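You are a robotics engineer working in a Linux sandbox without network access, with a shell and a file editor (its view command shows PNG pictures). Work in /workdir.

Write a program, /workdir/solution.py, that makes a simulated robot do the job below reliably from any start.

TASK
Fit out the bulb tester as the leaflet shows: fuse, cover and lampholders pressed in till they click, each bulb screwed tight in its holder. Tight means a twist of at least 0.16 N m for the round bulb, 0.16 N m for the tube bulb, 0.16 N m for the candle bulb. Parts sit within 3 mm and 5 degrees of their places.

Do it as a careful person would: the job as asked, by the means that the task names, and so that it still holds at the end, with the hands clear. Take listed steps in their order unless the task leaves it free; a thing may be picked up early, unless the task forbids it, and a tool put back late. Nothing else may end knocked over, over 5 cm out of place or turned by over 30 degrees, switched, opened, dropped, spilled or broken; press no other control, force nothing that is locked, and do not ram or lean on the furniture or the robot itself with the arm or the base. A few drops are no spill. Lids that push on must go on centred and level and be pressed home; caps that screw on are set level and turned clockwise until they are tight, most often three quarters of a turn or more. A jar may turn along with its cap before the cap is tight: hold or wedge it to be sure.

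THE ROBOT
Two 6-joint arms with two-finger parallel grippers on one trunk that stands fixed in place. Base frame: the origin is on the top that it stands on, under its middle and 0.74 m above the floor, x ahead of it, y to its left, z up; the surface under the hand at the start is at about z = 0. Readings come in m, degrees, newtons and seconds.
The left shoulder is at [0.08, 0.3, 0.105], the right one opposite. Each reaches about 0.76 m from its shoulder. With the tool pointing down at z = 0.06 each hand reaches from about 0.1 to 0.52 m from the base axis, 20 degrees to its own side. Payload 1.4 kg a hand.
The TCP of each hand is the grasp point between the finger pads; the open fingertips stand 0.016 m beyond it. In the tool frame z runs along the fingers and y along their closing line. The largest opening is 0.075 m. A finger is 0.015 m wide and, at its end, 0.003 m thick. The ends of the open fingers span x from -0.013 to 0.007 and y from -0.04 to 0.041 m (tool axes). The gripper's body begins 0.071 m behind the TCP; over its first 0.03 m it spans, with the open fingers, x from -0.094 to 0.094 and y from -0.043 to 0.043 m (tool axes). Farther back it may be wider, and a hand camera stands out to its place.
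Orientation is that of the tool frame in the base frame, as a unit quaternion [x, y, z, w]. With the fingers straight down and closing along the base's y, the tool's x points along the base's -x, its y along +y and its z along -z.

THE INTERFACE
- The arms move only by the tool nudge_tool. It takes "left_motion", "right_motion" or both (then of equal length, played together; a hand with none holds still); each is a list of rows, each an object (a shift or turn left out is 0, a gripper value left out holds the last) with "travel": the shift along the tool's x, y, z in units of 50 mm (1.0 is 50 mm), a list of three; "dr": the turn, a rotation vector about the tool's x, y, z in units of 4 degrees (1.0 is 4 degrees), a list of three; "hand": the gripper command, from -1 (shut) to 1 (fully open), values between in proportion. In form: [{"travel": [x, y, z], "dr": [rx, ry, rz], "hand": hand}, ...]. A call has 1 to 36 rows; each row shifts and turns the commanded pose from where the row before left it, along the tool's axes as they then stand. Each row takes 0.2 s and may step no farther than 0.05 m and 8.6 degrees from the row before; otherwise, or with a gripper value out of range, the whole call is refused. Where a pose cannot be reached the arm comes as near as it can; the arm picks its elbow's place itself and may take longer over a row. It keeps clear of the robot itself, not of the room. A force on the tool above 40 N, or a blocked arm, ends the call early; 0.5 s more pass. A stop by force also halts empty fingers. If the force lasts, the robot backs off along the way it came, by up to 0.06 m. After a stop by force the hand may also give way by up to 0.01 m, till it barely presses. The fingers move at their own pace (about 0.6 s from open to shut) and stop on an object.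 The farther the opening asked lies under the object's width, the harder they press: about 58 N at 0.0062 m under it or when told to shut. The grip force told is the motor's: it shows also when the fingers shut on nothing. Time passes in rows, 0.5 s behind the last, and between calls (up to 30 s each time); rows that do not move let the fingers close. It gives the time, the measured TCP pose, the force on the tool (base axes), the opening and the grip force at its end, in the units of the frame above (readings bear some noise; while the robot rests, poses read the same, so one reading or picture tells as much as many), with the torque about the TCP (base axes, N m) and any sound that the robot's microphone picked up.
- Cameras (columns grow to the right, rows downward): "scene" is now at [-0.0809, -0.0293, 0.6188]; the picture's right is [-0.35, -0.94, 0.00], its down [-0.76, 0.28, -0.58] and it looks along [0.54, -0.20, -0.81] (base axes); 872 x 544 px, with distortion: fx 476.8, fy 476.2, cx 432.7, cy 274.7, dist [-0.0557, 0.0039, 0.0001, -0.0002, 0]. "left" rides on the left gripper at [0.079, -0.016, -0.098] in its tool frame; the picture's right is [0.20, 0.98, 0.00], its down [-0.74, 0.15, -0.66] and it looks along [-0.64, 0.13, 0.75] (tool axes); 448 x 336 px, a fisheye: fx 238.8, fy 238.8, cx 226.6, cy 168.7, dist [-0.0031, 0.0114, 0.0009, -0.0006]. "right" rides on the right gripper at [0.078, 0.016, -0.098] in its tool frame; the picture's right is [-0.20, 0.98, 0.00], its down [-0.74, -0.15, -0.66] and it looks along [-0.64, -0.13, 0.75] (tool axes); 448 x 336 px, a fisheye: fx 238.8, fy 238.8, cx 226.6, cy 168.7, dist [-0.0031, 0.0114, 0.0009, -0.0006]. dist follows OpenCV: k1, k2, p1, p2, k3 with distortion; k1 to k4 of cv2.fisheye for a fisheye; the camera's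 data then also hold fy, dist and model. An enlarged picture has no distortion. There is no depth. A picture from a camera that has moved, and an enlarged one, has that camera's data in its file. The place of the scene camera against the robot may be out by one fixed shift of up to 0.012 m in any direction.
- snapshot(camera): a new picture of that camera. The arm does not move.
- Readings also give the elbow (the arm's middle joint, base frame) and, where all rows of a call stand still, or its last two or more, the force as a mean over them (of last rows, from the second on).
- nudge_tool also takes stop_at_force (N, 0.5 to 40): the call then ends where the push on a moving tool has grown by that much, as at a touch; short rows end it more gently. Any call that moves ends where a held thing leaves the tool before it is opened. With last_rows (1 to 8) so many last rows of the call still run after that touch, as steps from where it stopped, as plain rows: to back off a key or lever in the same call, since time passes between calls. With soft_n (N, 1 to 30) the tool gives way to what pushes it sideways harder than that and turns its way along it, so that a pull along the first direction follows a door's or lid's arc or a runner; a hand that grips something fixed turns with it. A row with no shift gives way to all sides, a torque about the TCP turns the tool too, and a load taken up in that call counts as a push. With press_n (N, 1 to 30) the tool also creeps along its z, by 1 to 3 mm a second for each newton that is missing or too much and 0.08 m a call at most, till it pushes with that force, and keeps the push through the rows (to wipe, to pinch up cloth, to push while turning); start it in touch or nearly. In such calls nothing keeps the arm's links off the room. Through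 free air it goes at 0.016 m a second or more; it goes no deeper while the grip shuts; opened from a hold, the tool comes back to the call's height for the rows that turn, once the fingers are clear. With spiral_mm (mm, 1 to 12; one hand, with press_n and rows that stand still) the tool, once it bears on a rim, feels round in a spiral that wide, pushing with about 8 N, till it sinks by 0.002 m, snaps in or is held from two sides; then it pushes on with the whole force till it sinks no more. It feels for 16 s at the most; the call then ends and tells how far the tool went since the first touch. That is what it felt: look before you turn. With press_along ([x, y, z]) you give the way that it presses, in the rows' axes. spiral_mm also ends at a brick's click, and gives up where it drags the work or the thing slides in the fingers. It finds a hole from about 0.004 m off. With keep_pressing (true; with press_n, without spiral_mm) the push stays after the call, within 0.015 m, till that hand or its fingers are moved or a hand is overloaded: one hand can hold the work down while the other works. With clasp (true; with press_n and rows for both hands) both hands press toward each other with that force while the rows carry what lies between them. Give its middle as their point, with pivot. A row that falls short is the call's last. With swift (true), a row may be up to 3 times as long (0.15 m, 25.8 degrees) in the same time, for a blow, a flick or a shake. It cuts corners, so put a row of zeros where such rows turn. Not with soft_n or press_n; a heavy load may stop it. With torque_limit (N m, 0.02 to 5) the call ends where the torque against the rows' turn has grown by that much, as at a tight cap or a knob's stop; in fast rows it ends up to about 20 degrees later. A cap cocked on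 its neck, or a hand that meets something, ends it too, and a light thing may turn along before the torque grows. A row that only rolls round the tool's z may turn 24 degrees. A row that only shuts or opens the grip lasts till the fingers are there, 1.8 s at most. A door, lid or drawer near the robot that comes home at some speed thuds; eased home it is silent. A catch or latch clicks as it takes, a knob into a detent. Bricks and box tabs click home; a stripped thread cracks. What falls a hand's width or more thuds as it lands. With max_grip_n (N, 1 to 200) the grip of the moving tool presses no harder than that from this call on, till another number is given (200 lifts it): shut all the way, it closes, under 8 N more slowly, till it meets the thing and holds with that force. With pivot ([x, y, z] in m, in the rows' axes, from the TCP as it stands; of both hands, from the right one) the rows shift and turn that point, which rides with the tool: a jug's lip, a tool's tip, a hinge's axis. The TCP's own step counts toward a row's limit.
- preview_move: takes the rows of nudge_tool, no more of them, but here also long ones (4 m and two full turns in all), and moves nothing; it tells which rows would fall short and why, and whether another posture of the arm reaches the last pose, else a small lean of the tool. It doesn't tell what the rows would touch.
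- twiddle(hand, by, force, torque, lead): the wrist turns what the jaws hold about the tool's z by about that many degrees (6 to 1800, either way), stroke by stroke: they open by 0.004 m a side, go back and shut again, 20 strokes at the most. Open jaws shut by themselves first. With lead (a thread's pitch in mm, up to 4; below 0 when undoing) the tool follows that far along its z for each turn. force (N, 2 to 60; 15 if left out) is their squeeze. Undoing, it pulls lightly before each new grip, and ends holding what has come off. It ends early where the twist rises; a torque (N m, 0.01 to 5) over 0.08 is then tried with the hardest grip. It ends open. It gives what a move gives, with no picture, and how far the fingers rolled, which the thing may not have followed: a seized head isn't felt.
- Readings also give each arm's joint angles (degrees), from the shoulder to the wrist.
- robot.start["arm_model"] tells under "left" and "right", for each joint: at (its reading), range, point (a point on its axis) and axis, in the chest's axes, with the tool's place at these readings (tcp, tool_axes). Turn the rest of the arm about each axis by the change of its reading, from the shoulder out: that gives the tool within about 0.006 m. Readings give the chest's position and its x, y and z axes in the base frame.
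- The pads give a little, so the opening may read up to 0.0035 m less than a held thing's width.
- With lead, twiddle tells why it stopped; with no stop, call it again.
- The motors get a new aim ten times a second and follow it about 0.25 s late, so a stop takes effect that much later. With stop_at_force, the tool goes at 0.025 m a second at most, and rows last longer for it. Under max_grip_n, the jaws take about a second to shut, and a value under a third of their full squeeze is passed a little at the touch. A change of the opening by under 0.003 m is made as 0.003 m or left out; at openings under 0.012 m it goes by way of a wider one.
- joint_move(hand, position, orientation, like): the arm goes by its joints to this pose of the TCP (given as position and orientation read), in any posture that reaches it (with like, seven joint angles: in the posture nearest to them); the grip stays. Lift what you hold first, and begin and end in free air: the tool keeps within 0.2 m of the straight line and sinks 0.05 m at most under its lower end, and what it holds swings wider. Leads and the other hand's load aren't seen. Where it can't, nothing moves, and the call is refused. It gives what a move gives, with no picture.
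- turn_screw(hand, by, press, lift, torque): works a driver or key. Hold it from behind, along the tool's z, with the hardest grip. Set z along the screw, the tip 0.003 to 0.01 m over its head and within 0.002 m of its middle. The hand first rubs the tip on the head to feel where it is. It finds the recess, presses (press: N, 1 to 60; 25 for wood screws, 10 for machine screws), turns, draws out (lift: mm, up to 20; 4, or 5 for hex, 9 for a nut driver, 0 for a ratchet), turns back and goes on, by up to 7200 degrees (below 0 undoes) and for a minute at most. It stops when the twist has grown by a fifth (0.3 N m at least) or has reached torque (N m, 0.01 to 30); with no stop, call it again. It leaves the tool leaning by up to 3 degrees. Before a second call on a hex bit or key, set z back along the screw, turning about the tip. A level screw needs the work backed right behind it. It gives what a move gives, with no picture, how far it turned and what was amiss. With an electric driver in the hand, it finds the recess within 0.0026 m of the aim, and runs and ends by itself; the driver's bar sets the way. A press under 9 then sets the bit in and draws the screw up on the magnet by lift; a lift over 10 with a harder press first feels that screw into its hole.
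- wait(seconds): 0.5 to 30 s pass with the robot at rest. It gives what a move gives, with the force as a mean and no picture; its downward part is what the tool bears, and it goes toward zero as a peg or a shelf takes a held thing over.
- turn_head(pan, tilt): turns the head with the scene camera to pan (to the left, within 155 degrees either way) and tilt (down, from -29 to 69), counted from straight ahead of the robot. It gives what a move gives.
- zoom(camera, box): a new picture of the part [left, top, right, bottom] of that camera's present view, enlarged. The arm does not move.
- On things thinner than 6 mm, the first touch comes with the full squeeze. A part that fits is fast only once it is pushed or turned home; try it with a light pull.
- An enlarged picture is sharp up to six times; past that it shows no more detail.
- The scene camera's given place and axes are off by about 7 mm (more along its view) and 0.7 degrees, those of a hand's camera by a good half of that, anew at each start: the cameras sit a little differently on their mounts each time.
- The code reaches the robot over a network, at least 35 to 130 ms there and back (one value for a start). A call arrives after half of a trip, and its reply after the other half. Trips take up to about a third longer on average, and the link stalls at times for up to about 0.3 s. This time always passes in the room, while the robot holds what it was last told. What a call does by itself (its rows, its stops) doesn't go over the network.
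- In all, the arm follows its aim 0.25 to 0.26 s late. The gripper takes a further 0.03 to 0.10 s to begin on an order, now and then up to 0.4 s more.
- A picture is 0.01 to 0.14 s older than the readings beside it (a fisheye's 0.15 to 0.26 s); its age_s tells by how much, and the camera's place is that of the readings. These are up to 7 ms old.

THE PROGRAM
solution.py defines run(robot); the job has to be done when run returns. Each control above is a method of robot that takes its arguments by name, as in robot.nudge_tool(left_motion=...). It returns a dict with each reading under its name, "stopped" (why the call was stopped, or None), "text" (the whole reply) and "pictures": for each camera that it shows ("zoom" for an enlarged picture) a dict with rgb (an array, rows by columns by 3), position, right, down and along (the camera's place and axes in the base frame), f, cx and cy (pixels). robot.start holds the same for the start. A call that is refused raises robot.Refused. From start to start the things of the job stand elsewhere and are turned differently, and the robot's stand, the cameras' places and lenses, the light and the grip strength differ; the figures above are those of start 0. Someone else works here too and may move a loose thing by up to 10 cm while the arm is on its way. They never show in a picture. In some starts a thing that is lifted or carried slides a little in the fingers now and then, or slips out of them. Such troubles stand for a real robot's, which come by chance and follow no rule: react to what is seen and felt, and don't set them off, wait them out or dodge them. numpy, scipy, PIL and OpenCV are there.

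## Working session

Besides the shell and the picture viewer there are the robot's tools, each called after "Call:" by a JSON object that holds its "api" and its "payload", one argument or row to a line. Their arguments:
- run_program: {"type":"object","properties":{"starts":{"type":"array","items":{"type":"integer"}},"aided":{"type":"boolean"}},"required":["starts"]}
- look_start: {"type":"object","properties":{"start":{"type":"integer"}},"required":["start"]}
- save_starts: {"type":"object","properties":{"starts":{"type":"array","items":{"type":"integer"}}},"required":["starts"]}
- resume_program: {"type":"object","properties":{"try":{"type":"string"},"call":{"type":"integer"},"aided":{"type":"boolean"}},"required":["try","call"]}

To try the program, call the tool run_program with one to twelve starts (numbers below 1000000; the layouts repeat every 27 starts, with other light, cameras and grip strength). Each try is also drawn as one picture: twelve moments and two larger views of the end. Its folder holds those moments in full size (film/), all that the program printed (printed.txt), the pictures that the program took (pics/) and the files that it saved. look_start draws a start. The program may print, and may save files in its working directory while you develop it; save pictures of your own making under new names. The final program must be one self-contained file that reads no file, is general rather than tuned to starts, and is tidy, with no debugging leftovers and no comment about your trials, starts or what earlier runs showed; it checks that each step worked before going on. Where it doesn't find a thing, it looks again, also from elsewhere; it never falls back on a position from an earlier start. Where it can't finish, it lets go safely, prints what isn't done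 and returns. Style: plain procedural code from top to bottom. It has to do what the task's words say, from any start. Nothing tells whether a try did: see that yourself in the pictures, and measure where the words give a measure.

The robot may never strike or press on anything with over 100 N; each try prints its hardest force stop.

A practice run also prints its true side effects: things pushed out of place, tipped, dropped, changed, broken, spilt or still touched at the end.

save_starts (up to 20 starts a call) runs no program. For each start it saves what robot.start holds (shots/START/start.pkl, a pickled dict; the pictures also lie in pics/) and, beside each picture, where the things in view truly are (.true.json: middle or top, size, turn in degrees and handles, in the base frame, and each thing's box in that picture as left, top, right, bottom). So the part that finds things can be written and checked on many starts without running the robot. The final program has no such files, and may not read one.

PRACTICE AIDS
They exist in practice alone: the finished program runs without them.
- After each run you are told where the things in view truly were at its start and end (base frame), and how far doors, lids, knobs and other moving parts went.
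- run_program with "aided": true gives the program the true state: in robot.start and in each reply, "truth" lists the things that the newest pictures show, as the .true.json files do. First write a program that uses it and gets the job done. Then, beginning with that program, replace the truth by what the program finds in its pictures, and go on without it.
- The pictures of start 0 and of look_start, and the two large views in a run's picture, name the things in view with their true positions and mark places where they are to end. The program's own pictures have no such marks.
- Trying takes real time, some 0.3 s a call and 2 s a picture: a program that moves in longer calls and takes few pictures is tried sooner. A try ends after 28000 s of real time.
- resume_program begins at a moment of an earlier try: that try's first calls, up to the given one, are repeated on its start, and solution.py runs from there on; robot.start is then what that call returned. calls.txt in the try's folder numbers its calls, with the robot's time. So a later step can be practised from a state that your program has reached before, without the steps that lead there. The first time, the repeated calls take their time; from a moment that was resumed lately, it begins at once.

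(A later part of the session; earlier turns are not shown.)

View /workdir/view/t.jpg

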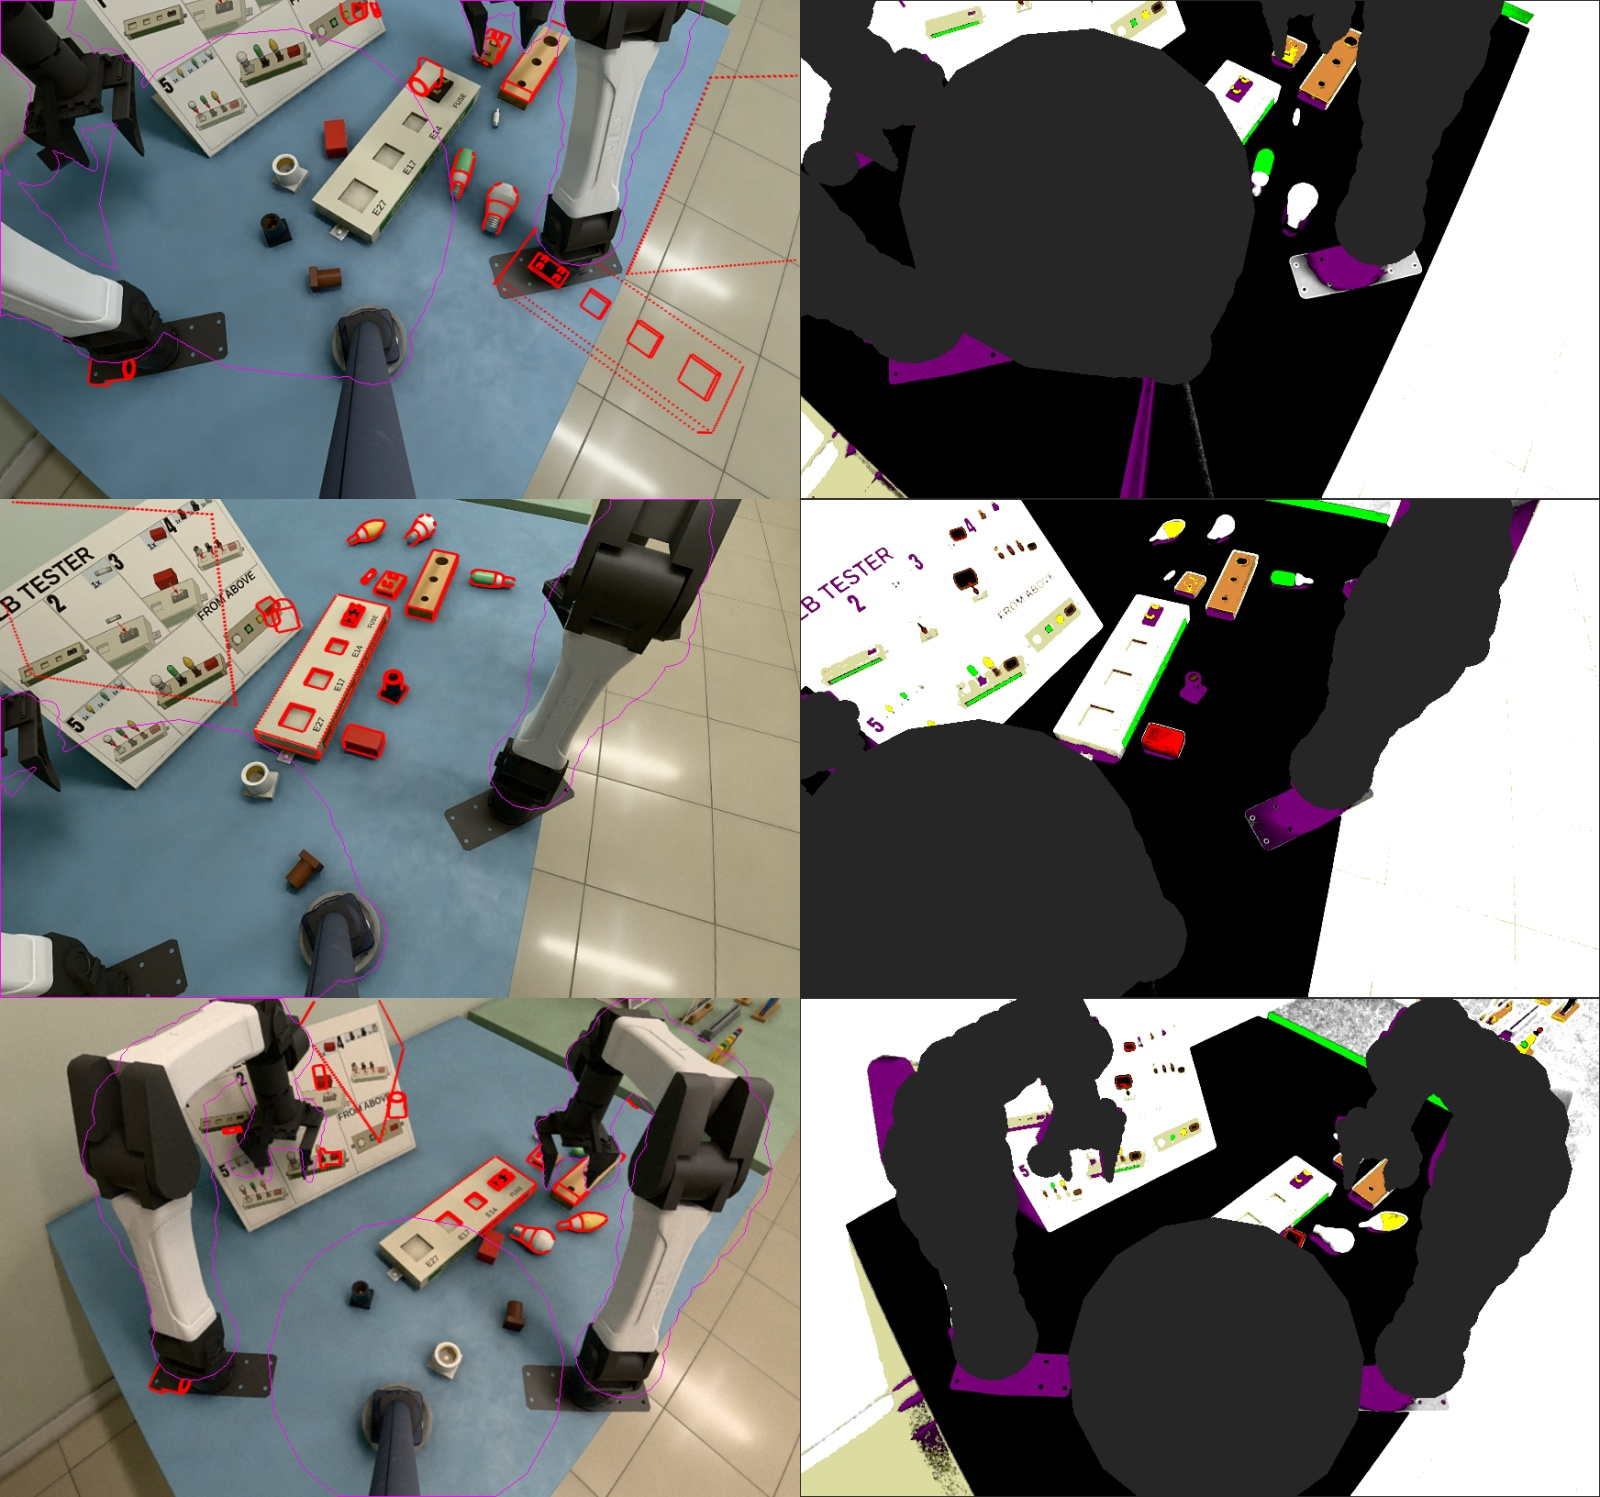

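```bash
cd /workdir; ls; ls src dev runs; wc -l src/*.py
```

```text
dev
pics
runs
shots
solution.py
src
start0
view
dev:
__pycache__
build.py
dq.npy
exp.py
f1.py
f2.py
final.py
g1.py
g10.py
g2.pkl
g2.py
g3.pkl
g3.py
g4.py
g5.py
g6.py
g7.py
g8.py
g9.py
kin.py
p1.py
p1_brow.pkl
p1_cand.pkl
p1_cart.pkl
p1_roun.pkl
p1_tube.pkl
rec.py
sc10.npy
sheet.py
sol.py
t1.py
tg.npy
tg2.npy
tile.py
vis.py

runs:
002_start1
004_start1
005_start10
006_start10
007_start10
008_start2
008_start8
008_start9

src:
a_geometry.py
b_vision.py
c_arm.py
  256 src/a_geometry.py
  226 src/b_vision.py
   95 src/c_arm.py
  577 total
```

```bash
cd /workdir; cat src/a_geometry.py
```

```text
"""Fits out the bulb tester: fuse, cover, three lampholders, three bulbs.

Every thing has a small 3D model. A model is found in a picture by its colours and then fitted to the picture's
edges. The tester serves as the gauge for the cameras and the arm. Grips and paths are planned against the same
models. Lengths are in metres unless marked as mm, and a pose is a 4 x 4 matrix.
"""
import cv2
import numpy as np
from scipy.optimize import least_squares
from scipy.spatial.transform import Rotation

rad = np.radians
norm = np.linalg.norm
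inv = np.linalg.inv
rng = np.random.default_rng(0)
X, Y, Z = 0, 1, 2
UP = np.array([0.0, 0.0, 1.0])
def note(*a): pass  #D
def shown(*a, **k): pass  #D


# ---------------------------------------------------------------- poses

def mm(values):
    return np.array(values, float) / 1000


def unit(v):
    return v / (norm(v, axis=-1, keepdims=True) + 1e-12)


def shift(p):
    p = np.asarray(p, float)
    T = np.tile(np.eye(4), p.shape[:-1] + (1, 1))
    T[..., :3, 3] = p
    return T


def spin(axis, angle):
    T = np.tile(np.eye(4), np.shape(angle) + (1, 1))
    i, j = (axis + 1) % 3, (axis + 2) % 3
    T[..., i, i] = T[..., j, j] = np.cos(angle)
    T[..., j, i] = np.sin(angle)
    T[..., i, j] = -T[..., j, i]
    return T


def carry(T, points):
    """Points given in the frame T (or in each of many), expressed outside it."""
    return points @ np.swapaxes(T[..., :3, :3], -1, -2) + (T[:3, 3] if T.ndim == 2 else T[..., None, :3, 3])


def nudged(T, step, about=(0, 0, 0)):
    """T shifted by step[:3] and turned by step[3:6] (outer axes) about its own point `about`."""
    step = np.asarray(step, float)
    pivot = T[..., :3, :3] @ np.asarray(about, float) + T[..., :3, 3]
    D = shift(pivot + step[..., :3])
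    D[..., :3, :3] = Rotation.from_rotvec(step[..., 3:6]).as_matrix()
    return D @ shift(-pivot) @ T


def gap(A, B, about=(0, 0, 0)):
    """The step for which nudged(A, step, about) is B."""
    turn = Rotation.from_matrix(B[..., :3, :3] @ np.swapaxes(A[..., :3, :3], -1, -2)).as_rotvec()
    return np.concatenate([(B - A)[..., :3, :] @ np.r_[about, 1], turn], -1)


def spread(xy, z, tilt, yaw):
    """Six tolerances from mm and degrees."""
    return np.r_[mm([xy, xy, z]), rad([tilt, tilt, yaw])]


# ---------------------------------------------------------------- models of the things

COLOURS = ["white", "cream", "red", "brown", "yellow", "green", "black", "wood", "metal"]


def box(length, width, foot, top, x=0, y=0):
    return mm([[x, y, (foot + top) / 2], [length / 2, width / 2, (top - foot) / 2]])


def box_distance(b, P, rounding=0.0):
    d = np.abs(P - b[0]) - b[1] + rounding
    return norm(np.maximum(d, 0), axis=-1) + np.minimum(d.max(-1), 0) - rounding


def lathe_distance(profile, P):
    z, r = P[..., Z], np.hypot(P[..., X], P[..., Y])
    corners = np.vstack([profile[0] * [1, 0], profile, profile[-1] * [1, 0]])
    nearest = np.inf
    for (z0, r0), (dz, dr) in zip(corners, np.diff(corners, axis=0)):
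        t = np.clip(((z - z0) * dz + (r - r0) * dr) / (dz * dz + dr * dr), 0, 1)
        nearest = np.minimum(nearest, (z - z0 - t * dz) ** 2 + (r - r0 - t * dr) ** 2)
    return np.sqrt(nearest) * np.where(r < np.interp(z, *profile.T, left=0, right=0), -1, 1)


def jaw_distance(opening, P):
    x, y, z = P[..., X] * 1000, (np.abs(P[..., Y]) - opening / 2) * 1000, P[..., Z] * 1000
    back = np.interp(z, [-46, -40, -28, 16], [-90, -60, -43, -7])
    thickness = np.interp(z, [-50, -12, 16], [24, 7.5, 3])
    return np.maximum.reduce([x - 6, back - x, -y, y - thickness, z - 16, -85 - z]) / 1000


def distance(model, P):
    """Signed distance from a model to points in its own frame."""
    d = np.full(P.shape[:-1], 9.0)
    for b in model.get("boxes", []):
        d = np.minimum(d, box_distance(b, P, model.get("rounding", 0)))
    if "profile" in model:
        d = np.minimum(d, lathe_distance(model["profile"], P))
    if "opening" in model:
        d = np.minimum(d, jaw_distance(model["opening"], P) - 0.001)
    for x, floor, radius in model.get("bores", []):
        d = np.maximum(d, np.minimum(radius - np.hypot(P[..., X] - x, P[..., Y]), P[..., Z] - floor))
    for b in model.get("pockets", []):
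        d = np.maximum(d, -box_distance(b + [0, 0, 0.01], P))
    return d


def finished(bands, rests=((0, 0),), halo=3, marks=(), **model):
    """Adds bounds, coloured surface points and resting poses to a model.

    bands: (height in mm from which it holds, colour); rests: (tilt, turn about its own axis) in degrees;
    marks: (colour, outward direction, points in mm) of patches that tell which way round it is.
    """
    ends = [b[0] + s * b[1] for b in model.get("boxes", []) for s in (1, -1)]
    ends += [[s * r, s * r, z] for z, r in model.get("profile", []) for s in (1, -1)]
    low, high, halo = np.min(ends, 0), np.max(ends, 0), halo / 1000
    solid = dict(model, bores=[], pockets=[])
    P = rng.uniform(low - 1.5 * halo, high + 1.5 * halo, (20000, 3))
    P = P[np.abs(distance(solid, P) - halo) < halo / 3]
    picked, far = [], np.ones(len(P))
    for _ in range(220):
        picked.append(far.argmax())
        far = np.minimum(far, norm(P - P[picked[-1]], axis=1))
    P = P[picked]
    d = distance(solid, P)
    normals = unit(distance(solid, P[:, None] + 1e-5 * np.eye(3)) - d[:, None])
    skin = P - d[:, None] * normals
    band = np.searchsorted(mm([height for height, _ in bands[1:]]), skin[:, Z])
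    colours = [bands[i][1] for i in band]
    spots = skin - normals * halo / 4
    for colour, outward, points in marks:
        spots = np.vstack([spots, mm(points)])
        normals = np.vstack([normals, np.tile(outward, (len(points), 1))])
        colours += [colour] * len(points)
    middle = (low + high) / 2
    resting = [spin(Y, rad(tilt)) @ spin(Z, rad(turn)) @ shift(-middle) for tilt, turn in rests]
    return dict(model, middle=middle, reach=norm(skin - middle, axis=1).max(), skin=skin, spots=spots,
                normals=normals, colours=np.array([COLOURS.index(c) for c in colours]), halo=halo,
                rests=[shift(-UP * carry(T, skin)[:, Z].min()) @ T for T in resting])


def holder_model(colour, side, outer, inner):
    return finished([(0, colour)], [(0, 0), (94, 0), (180, 0)], boxes=[box(side, side, 0, 10)], rounding=0.0012,
                    profile=mm([[10, outer], [44, outer]]), bores=mm([[0, 28, inner]]),
                    rings=mm([[0, 44, outer], [0, 44, inner + 1.5]]))


def bulb_model(colour, tilts, glass, profile):
    rings = [[0, z, r] for z, r in profile if z in (23.5, glass)]
    return finished([(0, "metal"), (23.5, "white"), (glass, colour)], [(tilt, 0) for tilt in tilts],
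                    profile=mm(profile), rings=mm(rings))


def jaw_model(opening):
    """The outline of the fingers as the hand's camera sees it, in the tool's frame."""
    corners = mm([[5.8, 3, 14.5], [6, 7.5, -11.9], [5.9, 21.24, -44.8], [4.8, 0, 15.5], [-6.7, 0, 15.5],
                  [-42.3, 1.3, -27.9]]) + [0, opening / 2, 0]
    lines = [corners[[i, i + 1]] * [1, side, 1] for i in (0, 1, 3, 4) for side in (1, -1)]
    return dict(lines=lines, middle=np.zeros(3))


MODELS = {
    "tester": finished(
        [(0, "cream"), (31, "black")], halo=8,
        boxes=[box(340, 110, 0, 30), box(50, 26, 30, 37, 120)]
        + [box(6, 3, 36, 47, x, y) for x in (106, 134) for y in (-6.9, 6.9)],
        pockets=[box(side, side, 22, 30, x) for x, side in ((-125, 45.3), (-40, 38.3), (40, 32.3))],
        lines=[mm([[-150, -55, z], [150, -55, z]]) for z in (5, 24)],
        marks=[("black", UP, [(x, y, 37) for x in (99, 116, 120, 124, 141) for y in (-8, 0, 8)]),
               ("green", (0, -1, 0), [(x, -55, 19) for x in range(-140, 141, 20)])]),
    "leaflet": finished([(0, "white")], [(62, 0)], halo=12, boxes=[box(297, 420, 0, 2)]),
    "bulb block": finished([(0, "wood")], halo=6, boxes=[box(190, 56, 0, 24)]),
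    "fuse cradle": finished([(0, "wood")], halo=5, boxes=[box(60, 44, 0, 14)]
                            + [box(5, 3, 13, 23, x, y) for x in (-14, 14) for y in (-7, 7)]),
    "cartridge fuse": finished([(-19, "metal"), (-10.5, "white"), (10.5, "metal")], [(90, 0)], halo=2.5,
                               profile=mm([[-19, 5.15], [19, 5.15]]),
                               rings=mm([[0, z, 5.15] for z in (-19, -10.5, 10.5, 19)])),
    "fuse cover": finished([(0, "red")], [(0, 0), (90, 90), (90, 0)], boxes=[box(58, 34, 0, 28)], rounding=0.001),
    "white lampholder": holder_model("white", 44, 19.7, 14.3),
    "black lampholder": holder_model("black", 37, 14.8, 9.4),
    "brown lampholder": holder_model("brown", 31, 13.3, 7.9),
    "round bulb": bulb_model("white", (79, 0, 180), 43.5, [
        (0, 10), (4, 13), (23.5, 13.2), (28.5, 15.3), (43.5, 19.2), (56, 23.5), (69.5, 20.5), (79.5, 11)]),
    "tube bulb": bulb_model("green", (90, 0), 41, [
        (0, 4), (5, 8.1), (23.5, 8.3), (29, 12.3), (41, 14.1), (44, 14.5), (82, 14.5), (89, 10.5), (92, 5)]),
    "candle bulb": bulb_model("yellow", (82, 101, 0), 43, [
        (0, 3), (5, 6.7), (23.5, 6.9), (29.5, 11.5), (43, 16.2), (46.5, 17), (58, 18.5), (78.5, 14.5), (94, 7),
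        (99, 2)]),
}


def edge_points(model, eye):
    """Points on a model's edges and outline as seen from eye, and the way each edge runs."""
    points, ways = [], []
    rounding = model.get("rounding", 0)
    lines = [(a, b, np.zeros(3)) for a, b in model.get("lines", [])]
    for middle, half in model.get("boxes", []) + model.get("pockets", []):
        for axis in (X, Y, Z):
            for signs in ((0, 1, 1), (0, 1, -1), (0, -1, 1), (0, -1, -1)):
                out, along = np.roll(signs, axis), np.eye(3)[axis]
                lines.append((middle + (half - rounding) * (out - along), middle + (half - rounding) * (out + along),
                              out))
    for a, b, out in lines:
        count = int(np.sqrt(norm(b - a)) * 90)
        P = np.linspace(a, b, count + 1)[1:-1]
        if rounding:
            n = unit(np.cross(b - a, eye - P))
            n *= np.sign(n @ out)[:, None]
            P = P + rounding * n * (n * out >= 0).all(1)[:, None]
        points.append(P)
        ways.append(np.tile(b - a, (len(P), 1)))
    a = np.linspace(0, 2 * np.pi, 44, endpoint=False)
    for x, z, r in model.get("rings", []):
        points.append(np.c_[x + r * np.cos(a), r * np.sin(a), z + 0 * a])
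        ways.append(np.c_[-np.sin(a), np.cos(a), 0 * a])
    profile = model.get("profile", [])
    for lower, upper in zip(profile, profile[1:]):
        z, r = np.linspace(lower, upper, int(norm(upper - lower) / 0.0015) + 3)[1:-1].T
        slope = (upper[1] - lower[1]) / (upper[0] - lower[0])
        cosine = (r + slope * (eye[Z] - z)) / np.hypot(eye[X], eye[Y])
        z, r, cosine = (v[np.abs(cosine) < 1] for v in (z, r, cosine))
        for side in (1, -1):
            a = np.arctan2(eye[Y], eye[X]) + side * np.arccos(cosine)
            points.append(np.c_[r * np.cos(a), r * np.sin(a), z])
            ways.append(np.c_[slope * np.cos(a), slope * np.sin(a), 1 + 0 * a])
    return np.vstack(points), unit(np.vstack(ways))


def screened(model, T, points, eye):
    """Which of the points a model at T hides from eye."""
    rays = unit(eye - points)
    ahead = ((carry(T, model["middle"]) - points) * rays).sum(1)
    reach = model.get("reach", 0.12)
    near = (norm(points + rays * ahead[:, None] - carry(T, model["middle"]), axis=1) < reach) & (ahead > -reach)
    P, rays = carry(inv(T), points[near]), rays[near] @ T[:3, :3]
    hit = np.zeros(len(P), bool)
    for step in range(16 if len(P) else 0):
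        d = distance(model, P)
        hit |= d < -0.0001
        P = P + rays * (np.abs(d) + 0.0005 * (step + 1))[:, None]
    near[near] = hit
    return near
```

```bash
cd /workdir; cat src/b_vision.py; cat src/c_arm.py; cat dev/t1.py; cat dev/build.py
```

```text
# ---------------------------------------------------------------- pictures

def camera_pose(shot):
    T = shift(shot["position"])
    T[:3, :3] = Rotation.from_matrix(np.array([shot["right"], shot["down"], shot["along"]]).T).as_matrix()
    return T


def project(picture, P):
    """Pixels of points given in the camera's frame. "lens" corrects the focal length and the picture's middle."""
    x, y, z = P[..., X], P[..., Y], P[..., Z]
    if picture.get("model") == "fisheye":
        r = np.hypot(x, y) + 1e-9
        angle = np.arctan2(r, z)
        scale = angle * np.polyval(np.r_[picture["dist"][::-1], 1], angle ** 2) / r
    else:
        scale = 1 / np.maximum(z, 0.002)
        if "dist" in picture:
            r2 = np.minimum((x * x + y * y) * scale ** 2, 2.5)
            scale = scale * (1 + r2 * (picture["dist"][0] + r2 * picture["dist"][1]))
    longer, right, down = picture.get("lens", (0, 0, 0))
    scale = scale * (1 + longer)
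    return np.stack([picture["cx"] - 0.5 + picture["f"] * (x * scale + right),
                     picture["cy"] - 0.5 + picture.get("fy", picture["f"]) * (y * scale + down)], -1)


def pixels(picture, points):
    return project(picture, carry(inv(picture["pose"]), points))


def pick_pixels(image, uv, *layer):
    rows = np.clip(uv[..., 1] + 0.5, 0, image.shape[0] - 1).astype(int)
    columns = np.clip(uv[..., 0] + 0.5, 0, image.shape[1] - 1).astype(int)
    return image[(rows, columns) + layer]


def bluish(rgb):
    r, g, b = np.moveaxis(cv2.GaussianBlur(rgb, (0, 0), 1.5).astype(float), -1, 0)
    return (b > 1.2 * r) & (b > g) & (g > 55)


def white_balance(rgb):
    """Gains that give the blue bench top its usual colour."""
    return np.array([95, 128, 152]) / np.median(rgb[bluish(rgb)], axis=0)


def between(value, low, high, soft):
    return np.clip(np.minimum(value - low, high - value) / soft + 0.5, 0, 1)


def colour_maps(picture):
    """For each pixel, how well it agrees with each of COLOURS."""
    if "maps" not in picture:
        r, g, b = np.moveaxis(cv2.GaussianBlur(picture["rgb"], (0, 0), 0.7) * picture["gains"] + 8, -1, 0)
        red, blue, light = np.log(r / g), np.log(b / g), np.maximum(np.maximum(r, g), b)
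        grey = between(red, -0.2, 0.15, 0.06)
        maps = np.dstack([
            grey * between(blue - red, -0.2, 0.24, 0.08) * between(light, 85, 999, 40),
            grey * between(blue - red, -0.4, -0.06, 0.08) * between(light, 60, 999, 30),
            between(red, 0.55, 9, 0.2) * between(blue, -0.33, 0.5, 0.15) * between(light, 55, 999, 30),
            between(red, 0.2, 1.1, 0.15) * between(blue + 0.6 * red, -0.3, 0.3, 0.15) * between(light, 28, 150, 20),
            between(red, -0.05, 0.35, 0.1) * between(blue + red, -9, -0.3, 0.12) * between(light, 80, 999, 30),
            between(red, -9, -0.2, 0.1) * between(blue, -9, -0.15, 0.1) * between(light, 45, 999, 20),
            between(red, -0.9, 0.25, 0.15) * between(light, -99, 68, 24),
            between(red, 0.08, 0.5, 0.08) * between(blue, -0.9, -0.27, 0.1) * between(light, 55, 999, 30),
            between(red, -0.25, 0.25, 0.08) * between(blue - red, -0.35, 0.33, 0.1) * between(light, 50, 999, 30),
        ]).astype(np.float32)
        maps[picture["masked"] > 0] = 0.15
        maps[[0, -1]] = maps[:, [0, -1]] = 0.15
        picture["maps"] = maps
    return picture["maps"]


def colour_match(picture, maps, model, poses):
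    """For each pose, how far the model's colours fill its outline and stop there."""
    C = (inv(picture["pose"]) @ poses).astype(np.float32)
    P = carry(C, model["spots"].astype(np.float32))
    normals = model["normals"].astype(np.float32) @ np.swapaxes(C[:, :3, :3], 1, 2)
    facing = -np.einsum("ijk,ijk->ij", P, normals) / np.sqrt(np.einsum("ijk,ijk->ij", P, P))
    inside = pick_pixels(maps, project(picture, P), model["colours"])
    outside = pick_pixels(maps, project(picture, P + 1.25 * model["halo"] * normals), model["colours"])
    front, rim = np.maximum(facing, 0), np.maximum(1 - np.abs(facing) / 0.35, 1e-6)
    return (inside * front).sum(1) / front.sum(1) - 0.7 * (outside * rim).sum(1) / rim.sum(1)


def colour_search(picture, maps, model, poses, freedom, keep=3):
    """Improves the most promising of the poses by random steps; gives the best few as (match, pose)."""
    scores = np.concatenate([colour_match(picture, maps, model, poses[i:i + 500]) for i in range(0, len(poses), 500)])
    found = []
    for _ in range(keep):
        first = best = poses[scores.argmax()]
        for size in (1, 0.7, 0.5, 0.35, 0.2, 0.1):
            steps = rng.normal(size=(120, 6)) * freedom * size
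            steps[0] = 0
            tried = colour_match(picture, maps, model, nudged(best, steps, model["middle"]))
            best = nudged(best, steps[np.argsort(-tried)[:3]].mean(0), model["middle"])
        found.append((tried.max(), best))
        for T in (first, best):
            away = gap(T, poses, model["middle"])
            scores[(norm(away[:, :3], axis=1) < 0.6 * model["reach"]) & (norm(away[:, 3:], axis=1) < 0.6)] = -1
    return sorted(found, key=lambda item: -item[0])


def edge_strength(picture, uv, across, reach):
    """Colour contrast along short lines across the expected edges."""
    image = picture["rgb"].astype(np.float32)
    line = uv[:, None] + across[:, None] * np.arange(-reach - 1, reach + 2)[:, None]
    along = (across[:, ::-1] * [1, -1])[:, None]
    colour = np.mean([cv2.remap(image, (line + k * along).astype(np.float32), None, cv2.INTER_LINEAR,
                                borderMode=cv2.BORDER_REPLICATE) for k in range(-2, 3)], axis=0)
    return norm(colour[:, 2:] - colour[:, :-2], axis=2) / np.sqrt(colour[:, 1:-1].mean(2) + 10)


def edge_terms(picture, model, T, reach):
    """How each visible edge point moves with the pose (6) and the lens (3), and the contrast across it."""
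    eye = picture["pose"][:3, 3]
    P, ways = edge_points(model, carry(inv(T), eye))
    uv = pixels(picture, carry(T, P))
    seen = (uv > 3).all(1) & (uv < np.array(picture["rgb"].shape[1::-1]) - 4).all(1)
    seen &= pick_pixels(picture["masked"], uv) == 0
    for other, place in [(model, T)] + [item for item in picture["screens"] if item[0] is not model]:
        seen[seen] = ~screened(other, place, carry(T, P[seen]), eye)
    if not seen.any():
        return np.zeros((0, 9)), np.zeros((0, 2 * reach + 1))
    P, uv = P[seen], uv[seen]
    across = unit(pixels(picture, carry(T, P + 1e-4 * ways[seen])) - uv)[:, ::-1] * [1, -1]
    moved = pixels(picture, carry(nudged(T, 1e-6 * np.eye(6), model["middle"]), P))
    slopes = np.c_[((moved - uv) * across).sum(2).T / 1e-6, ((uv - [picture["cx"], picture["cy"]]) * across).sum(1),
                   across * picture["f"]]
    picture["drawn"] = uv  #D
    return slopes, edge_strength(picture, uv, across, reach)


def all_edge_terms(views, T, reach):
    terms = [edge_terms(picture, model, T, reach) for picture, model in views]
    return np.vstack([t[0] for t in terms]), np.vstack([t[1] for t in terms])


def edge_search(views, T, freedom):
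    """The pose near T that lays most of the model's edges on contrast. views: (picture, model) pairs."""
    slopes = all_edge_terms(views, T, 1)[0][:, :6]
    if len(slopes) < 10:
        return T
    reach = int(np.clip(2.5 * np.percentile(norm(slopes * freedom, axis=1), 70), 6, 70))
    slopes, contrast = all_edge_terms(views, T, reach)
    some = rng.permutation(len(slopes))[:350]
    slopes, contrast = slopes[some, :6], np.minimum(contrast[some], 5).astype(np.float32)
    steps = rng.normal(size=(3000, 6)) * freedom
    steps[0] = 0
    for blur in np.geomspace(max(0.08 * reach, 1), 0.7, 6):
        soft = cv2.GaussianBlur(cv2.dilate(contrast, np.ones((1, 2 * int(blur) + 1))), (0, 1), blur)
        soft[:, [0, -1]] = 0
        places = np.clip(steps @ slopes.T + reach + 0.5, 0, 2 * reach).astype(int)
        scores = soft[np.arange(len(soft)), places].mean(1) - 0.01 * ((steps / freedom) ** 2).sum(1)
        elite = steps[np.argsort(-scores)[:40]]
        a, b, c = elite[rng.integers(40, size=(3, 800))]
        steps = np.vstack([elite, a + 0.5 * (b - c)])
    return nudged(T, elite[0], views[0][1]["middle"])


def edge_fit(views, T, freedom, widths=(3, 2, 1.5, 1)):
    """Fits the pose to the nearest edges. Gives it with the share of edge points that found an edge."""
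    start, middle = T, views[0][1]["middle"]
    for width in widths:
        reach = int(2.5 * width) + 2
        slopes, contrast = all_edge_terms(views, T, reach)
        if len(slopes) < 10:
            return dict(pose=T, share=0.0, count=0)
        inner, offsets = contrast[:, 1:-1], np.arange(1 - reach, reach)
        peaks = (inner >= contrast[:, :-2]) & (inner > contrast[:, 2:]) & (inner > 0.8)
        i, j = np.arange(len(inner)), (peaks * np.sqrt(inner) * np.exp(-0.5 * (offsets / width) ** 2)).argmax(1)
        a, b, c = contrast[i, j], contrast[i, j + 1], contrast[i, j + 2]
        miss = offsets[j] + peaks[i, j] * 0.5 * (a - c) / np.minimum(a - 2 * b + c, -1e-6)
        J, step = slopes[:, :6], np.zeros(6)
        for scale in (1, 0.8, 0.7):
            weight = peaks[i, j] * np.minimum(b / 4, 1) / (1 + ((miss - J @ step) / (width * scale)) ** 2) ** 2
            step = np.linalg.solve(J.T @ (J * weight[:, None]) + np.diag(4 / freedom ** 2),
                                   J.T @ (weight * miss) - 4 * gap(start, T, middle) / freedom ** 2)
        T = nudged(T, step, middle)
    miss = miss - J @ step
    good = peaks[i, j] & (np.abs(miss) < 1.2)
    return dict(pose=T, share=good.mean(), count=good.sum(), firmness=slopes.T @ (slopes * weight[:, None]),
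                pull=slopes.T @ (weight * miss))


def without_known(picture, model):
    """The colour maps with the other known things and all that lies off the bench blanked out."""
    known = np.zeros(picture["rgb"].shape[:2], np.uint8)
    for other, T in picture["screens"]:
        if other is not model and "skin" in other:
            P = carry(inv(picture["pose"]) @ T, other["skin"] + 0.001 * other["normals"][:len(other["skin"])])
            if (P[:, Z] > 0.02).any():
                outline = cv2.convexHull(project(picture, P[P[:, Z] > 0.02]).astype(np.int32))
                cv2.fillConvexPoly(known, outline, 1 if COLOURS[other["colours"][0]] == "wood" else 2)
    known = cv2.dilate(known, np.ones((3, 3)))
    maps = colour_maps(picture).copy()
    maps[known == 2] = 0.15
    for colour in ("wood", "brown", "yellow"):
        maps[known == 1, COLOURS.index(colour)] = 0.15
    return maps


def candidates(picture, name, near=None, within=0.0, keep=4):
    """Likely resting poses of a thing on the bench, best first."""
    model = MODELS[name]
    maps = without_known(picture, model)
    if near is None:
        places = rng.uniform([-0.1, -0.95, 0], [0.9, 0.45, 0], (300000, 3))
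    else:
        places = near + rng.uniform(-within, within, (20000, 3))
    bench = np.zeros(maps.shape[:2], np.uint8)
    top = cv2.erode(bluish(picture["rgb"]).astype(np.uint8), np.ones((9, 9)))
    if top.any():
        cv2.fillConvexPoly(bench, cv2.convexHull(cv2.findNonZero(top)), 1)
    likely = (maps[..., np.bincount(model["colours"]).argmax()] > 0.6) & (cv2.dilate(bench, np.ones((25, 25))) > 0)
    found = []
    for rest in model["rests"]:
        places[:, Z] = carry(rest, model["middle"])[Z]
        spots = places if name == "leaflet" else places[pick_pixels(likely, pixels(picture, places))]
        if len(spots):
            count = 12000 if name == "leaflet" else 3000 if near is None else 1200
            poses = shift(rng.choice(spots, count) * [1, 1, 0]) @ spin(Z, rng.uniform(0, 2 * np.pi, count)) @ rest
            found += colour_search(picture, maps, model, poses, spread(1500 * model["halo"], 0, 0, 10), keep)
    return sorted(found, key=lambda item: -item[0])


# ---------------------------------------------------------------- the arms' geometry

FEET = {"right": shift([0.06, -0.3, 0.105]), "left": shift([0.06, 0.3, 0.105])}
LINKS = mm([[0, 0, 0], [20, 0, 0], [0, 0, 263.8], [-59.8, 0, 245.15], [0, 0, 73.7], [0, 0, 0], [44, 0, 166.15]])
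AXES = (Z, Y, Y, Y, X, Z)
LOWEST, HIGHEST = rad([-148, -88, 22, -88, -88, -118]), rad([148, 118, 175, 88, 88, 118])
ARM_BALLS = {
    1: mm([[0, 0, 0, 52], [0, 0, 50, 42], [0, 0, 90, 38], [0, 0, 130, 38], [0, 0, 175, 48], [0, 0, 220, 56],
           [0, 0, 264, 56]]),
    2: mm([[-35, 0, 25, 48]] + [[-60, 0, z, 38] for z in (60, 100, 140, 180, 215)]),
    3: mm([[0, 0, 0, 46], [-35, 0, 35, 36], [-48, 0, 74, 36], [-75, 0, 74, 36], [0, 0, 60, 40]]),
}
HAND_BALLS = mm([[-44, 0, z, 34] for z in (-160, -135, -110)] + [[-80, 0, -98, 22], [87, 17, -107, 20]]
                + [[x, 10, -112, 10] for x in (0, 20, 40, 60)]
                + [[x, y, -72, 15] for x in (-83, -57, -31, -5) for y in (-34, -11, 11, 34)])
FINGER_BALLS = mm([[3.5, 1.5, 14, 2], [-5.5, 1.5, 14, 2], [3, 2.5, 7, 3], [-10, 2.5, 7, 3], [3, 3, -1, 3.5],
                   [-7, 3, -1, 3.5], [-17, 3, -1, 3.5], [2, 4, -10, 4.5], [-11, 4, -10, 4.5], [-24, 4, -10, 4.5],
                   [0, 7, -21, 6.5], [-15, 7, -21, 6.5], [-30, 7, -21, 6.5], [-2, 10, -34, 9], [-22, 10, -34, 9],
                   [-42, 10, -35, 9]] + [[x, 14, -54, 12] for x in (-4, -29, -54, -80)])
MAST = mm([[0, 0, 0, 52], [0, 0, 35, 48]] + [[-z * 0.1, 0, z, 34] for z in range(70, 620, 30)])


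def link_frames(q, foot):
    """The frames of the six links and of the tool, for one posture or many."""
    frames = [foot]
    for i, axis in enumerate(AXES):
        frames.append(frames[-1] @ shift(LINKS[i]) @ spin(axis, q[..., i]))
    return frames[1:] + [frames[-1] @ shift(LINKS[6])]


def tool_pose(q, foot):
    return link_frames(q, foot)[-1]


def posture_for(T, foot):
    """Joint angles that give a tool pose; NaN where it is out of reach."""
    T = inv(foot) @ T @ shift(-LINKS[6])
    swing = np.arctan2(T[..., Y, 3], T[..., X, 3])
    T = spin(Z, -swing) @ T
    pitch = np.arctan2(T[..., X, Z], T[..., Z, Z]) % (2 * np.pi)
    out = T[..., X, 3] - LINKS[1, X] - LINKS[4, Z] * np.sin(pitch)
    up = T[..., Z, 3] - LINKS[4, Z] * np.cos(pitch)
    upper, fore = norm(LINKS[2]), norm(LINKS[3])
    cosine = (out ** 2 + up ** 2 - upper ** 2 - fore ** 2) / (2 * upper * fore)
    bend = np.arccos(np.where(np.abs(cosine) <= 1, cosine, np.nan))
    shoulder = np.arctan2(out, up) - np.arctan2(fore * np.sin(bend), upper + fore * cosine)
    elbow = bend + np.arctan2(-LINKS[3, X], LINKS[3, Z])
    return np.stack([swing, shoulder, elbow, pitch - shoulder - elbow, -np.arcsin(np.clip(T[..., Y, Z], -1, 1)),
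                     np.arctan2(T[..., Y, X], T[..., Y, Y])], -1)


def joint_loads(q):
    """Roughly the torque that the arm's own weight puts on each joint."""
    frames = link_frames(q, np.eye(4))
    centres = [carry(frames[i], mm([p]))[..., 0, :] for i, p in
               ((1, [0, 0, 132]), (2, [-30, 0, 122]), (3, [0, 0, 37]), (4, [0, 0, 20]), (5, [10, 0, 90]))]
    weights = 9.8 * np.array([1.4, 1.0, 0.45, 0.35, 0.6])
    loads = []
    for i, axis in enumerate(AXES):
        moment = sum(np.cross(centres[k] - frames[i][..., :3, 3], -UP * weights[k]) for k in range(max(i - 1, 0), 5))
        loads.append((moment * frames[i][..., :3, axis]).sum(-1))
    return np.stack(loads, -1)


def hand_balls(opening):
    finger = FINGER_BALLS + [0, opening / 2, 0, 0]
    return np.vstack([HAND_BALLS, finger, finger * [1, -1, 1, 1]])


def arm_balls(q, foot, opening):
    """Middles and radii of balls that cover the arm, from the shoulder to the fingers."""
    frames = link_frames(q, foot)
    groups = {**ARM_BALLS, 6: hand_balls(opening)}
    return (np.concatenate([carry(frames[i], balls[:, :3]) for i, balls in groups.items()], -2),
            np.concatenate([balls[:, 3] for balls in groups.values()]))


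def ball_mask(picture, middles, radii):
    """The pixels that the balls cover."""
    mask = np.zeros(picture["rgb"].shape[:2], np.uint8)
    a = np.linspace(0, 2 * np.pi, 16, endpoint=False)[:, None]
    for middle, radius in zip(carry(inv(picture["pose"]), middles), radii):
        if middle[Z] > 2 * radius:
            u = unit(np.cross(middle, [0, 1, 0]))
            rim = middle + radius * (u * np.cos(a) + unit(np.cross(middle, u)) * np.sin(a))
            cv2.fillConvexPoly(mask, project(picture, rim).astype(np.int32), 1)
    return mask


def read_pose(reply, side):
    T = shift(reply[side + "_position"])
    T[:3, :3] = Rotation.from_quat(reply[side + "_orientation"]).as_matrix()
    return T


import sys,pickle,json,time
from sol import *
from tile import tile
np.set_printoptions(precision=1,suppress=True,linewidth=200)
ims=[];PAL=np.array([[255,255,255],[160,220,220],[0,0,255],[20,60,120],[0,255,255],[0,255,0],[120,0,120],[60,140,220]])
for s in map(int,sys.argv[1:]):
    st=pickle.load(open(f'../shots/{s}/start.pkl','rb'));tr={t['name']:t for t in json.load(open(f'../shots/{s}/pics/000_scene.true.json'))['things']}
    p=st['pictures']['scene'];p.update(pose=camera_pose(p),gains=white_balance(p['rgb']),screens=[])
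    B=[arm_balls(posture_for(read_pose(st,h),FEET[h]),FEET[h],.075) for h in FEET]+[(MAST[:,:3],MAST[:,3])]
    p['masked']=ball_mask(p,np.vstack([b[0] for b in B]),np.concatenate([b[1] for b in B])+.004)
    im=p['rgb'][...,::-1].copy();cv2.drawContours(im,cv2.findContours(p['masked'],1,1)[0],-1,(255,0,255));out=f'{s} {p["gains"]} ';t0=time.time()
    for n in ['tester','leaflet','fuse cover','tube bulb','bulb block','candle bulb','fuse cradle','brown lampholder','black lampholder','round bulb','white lampholder','cartridge fuse']:
        c=candidates(p,n,keep=2)
        if not c: continue
        sc,T=c[0];f=edge_fit([(p,MODELS[n])],T,spread(10,10 if n=='tester' else .1,.5 if n=='tester' else .01,5));T=f['pose']
        e=norm((carry(T,MODELS[n]['middle'])-tr[n]['centre'])[:2])*1000 if n in tr else -1
        if n=='tester':
            T0=shift(T[:3,3]*[1,1,0])@spin(Z,np.arctan2(T[1,0],T[0,0]));p['pose']=T0@inv(T)@p['pose'];T=T0
        out+=f'| {n[:3]}{n.split()[-1][:2]} {sc:.2f} {f["share"]:.1f} {e:.0f} '
        if sc>.3:p['screens'].append((MODELS[n],T))
        for u in p['drawn']:cv2.circle(im,tuple((u*16).astype(int)),10,(0,0,255),-1,16,4)
    print(out,'%.0fs'%(time.time()-t0));m=colour_maps(p)[...,:8];ims+=[im,(PAL[m.argmax(2)]*m.max(2)[...,None]).astype('u1')]
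cv2.imwrite('../view/t.jpg',tile(ims[:6],2,800))
import glob,sys
src=''.join(open(f).read() for f in sorted(glob.glob('/workdir/src/*.py')))
open('/workdir/dev/sol.py','w').write(src)
open('/workdir/dev/final.py','w').write(''.join(l for l in src.splitlines(True) if not l.rstrip().endswith('#D')).rstrip()+'\n')
```

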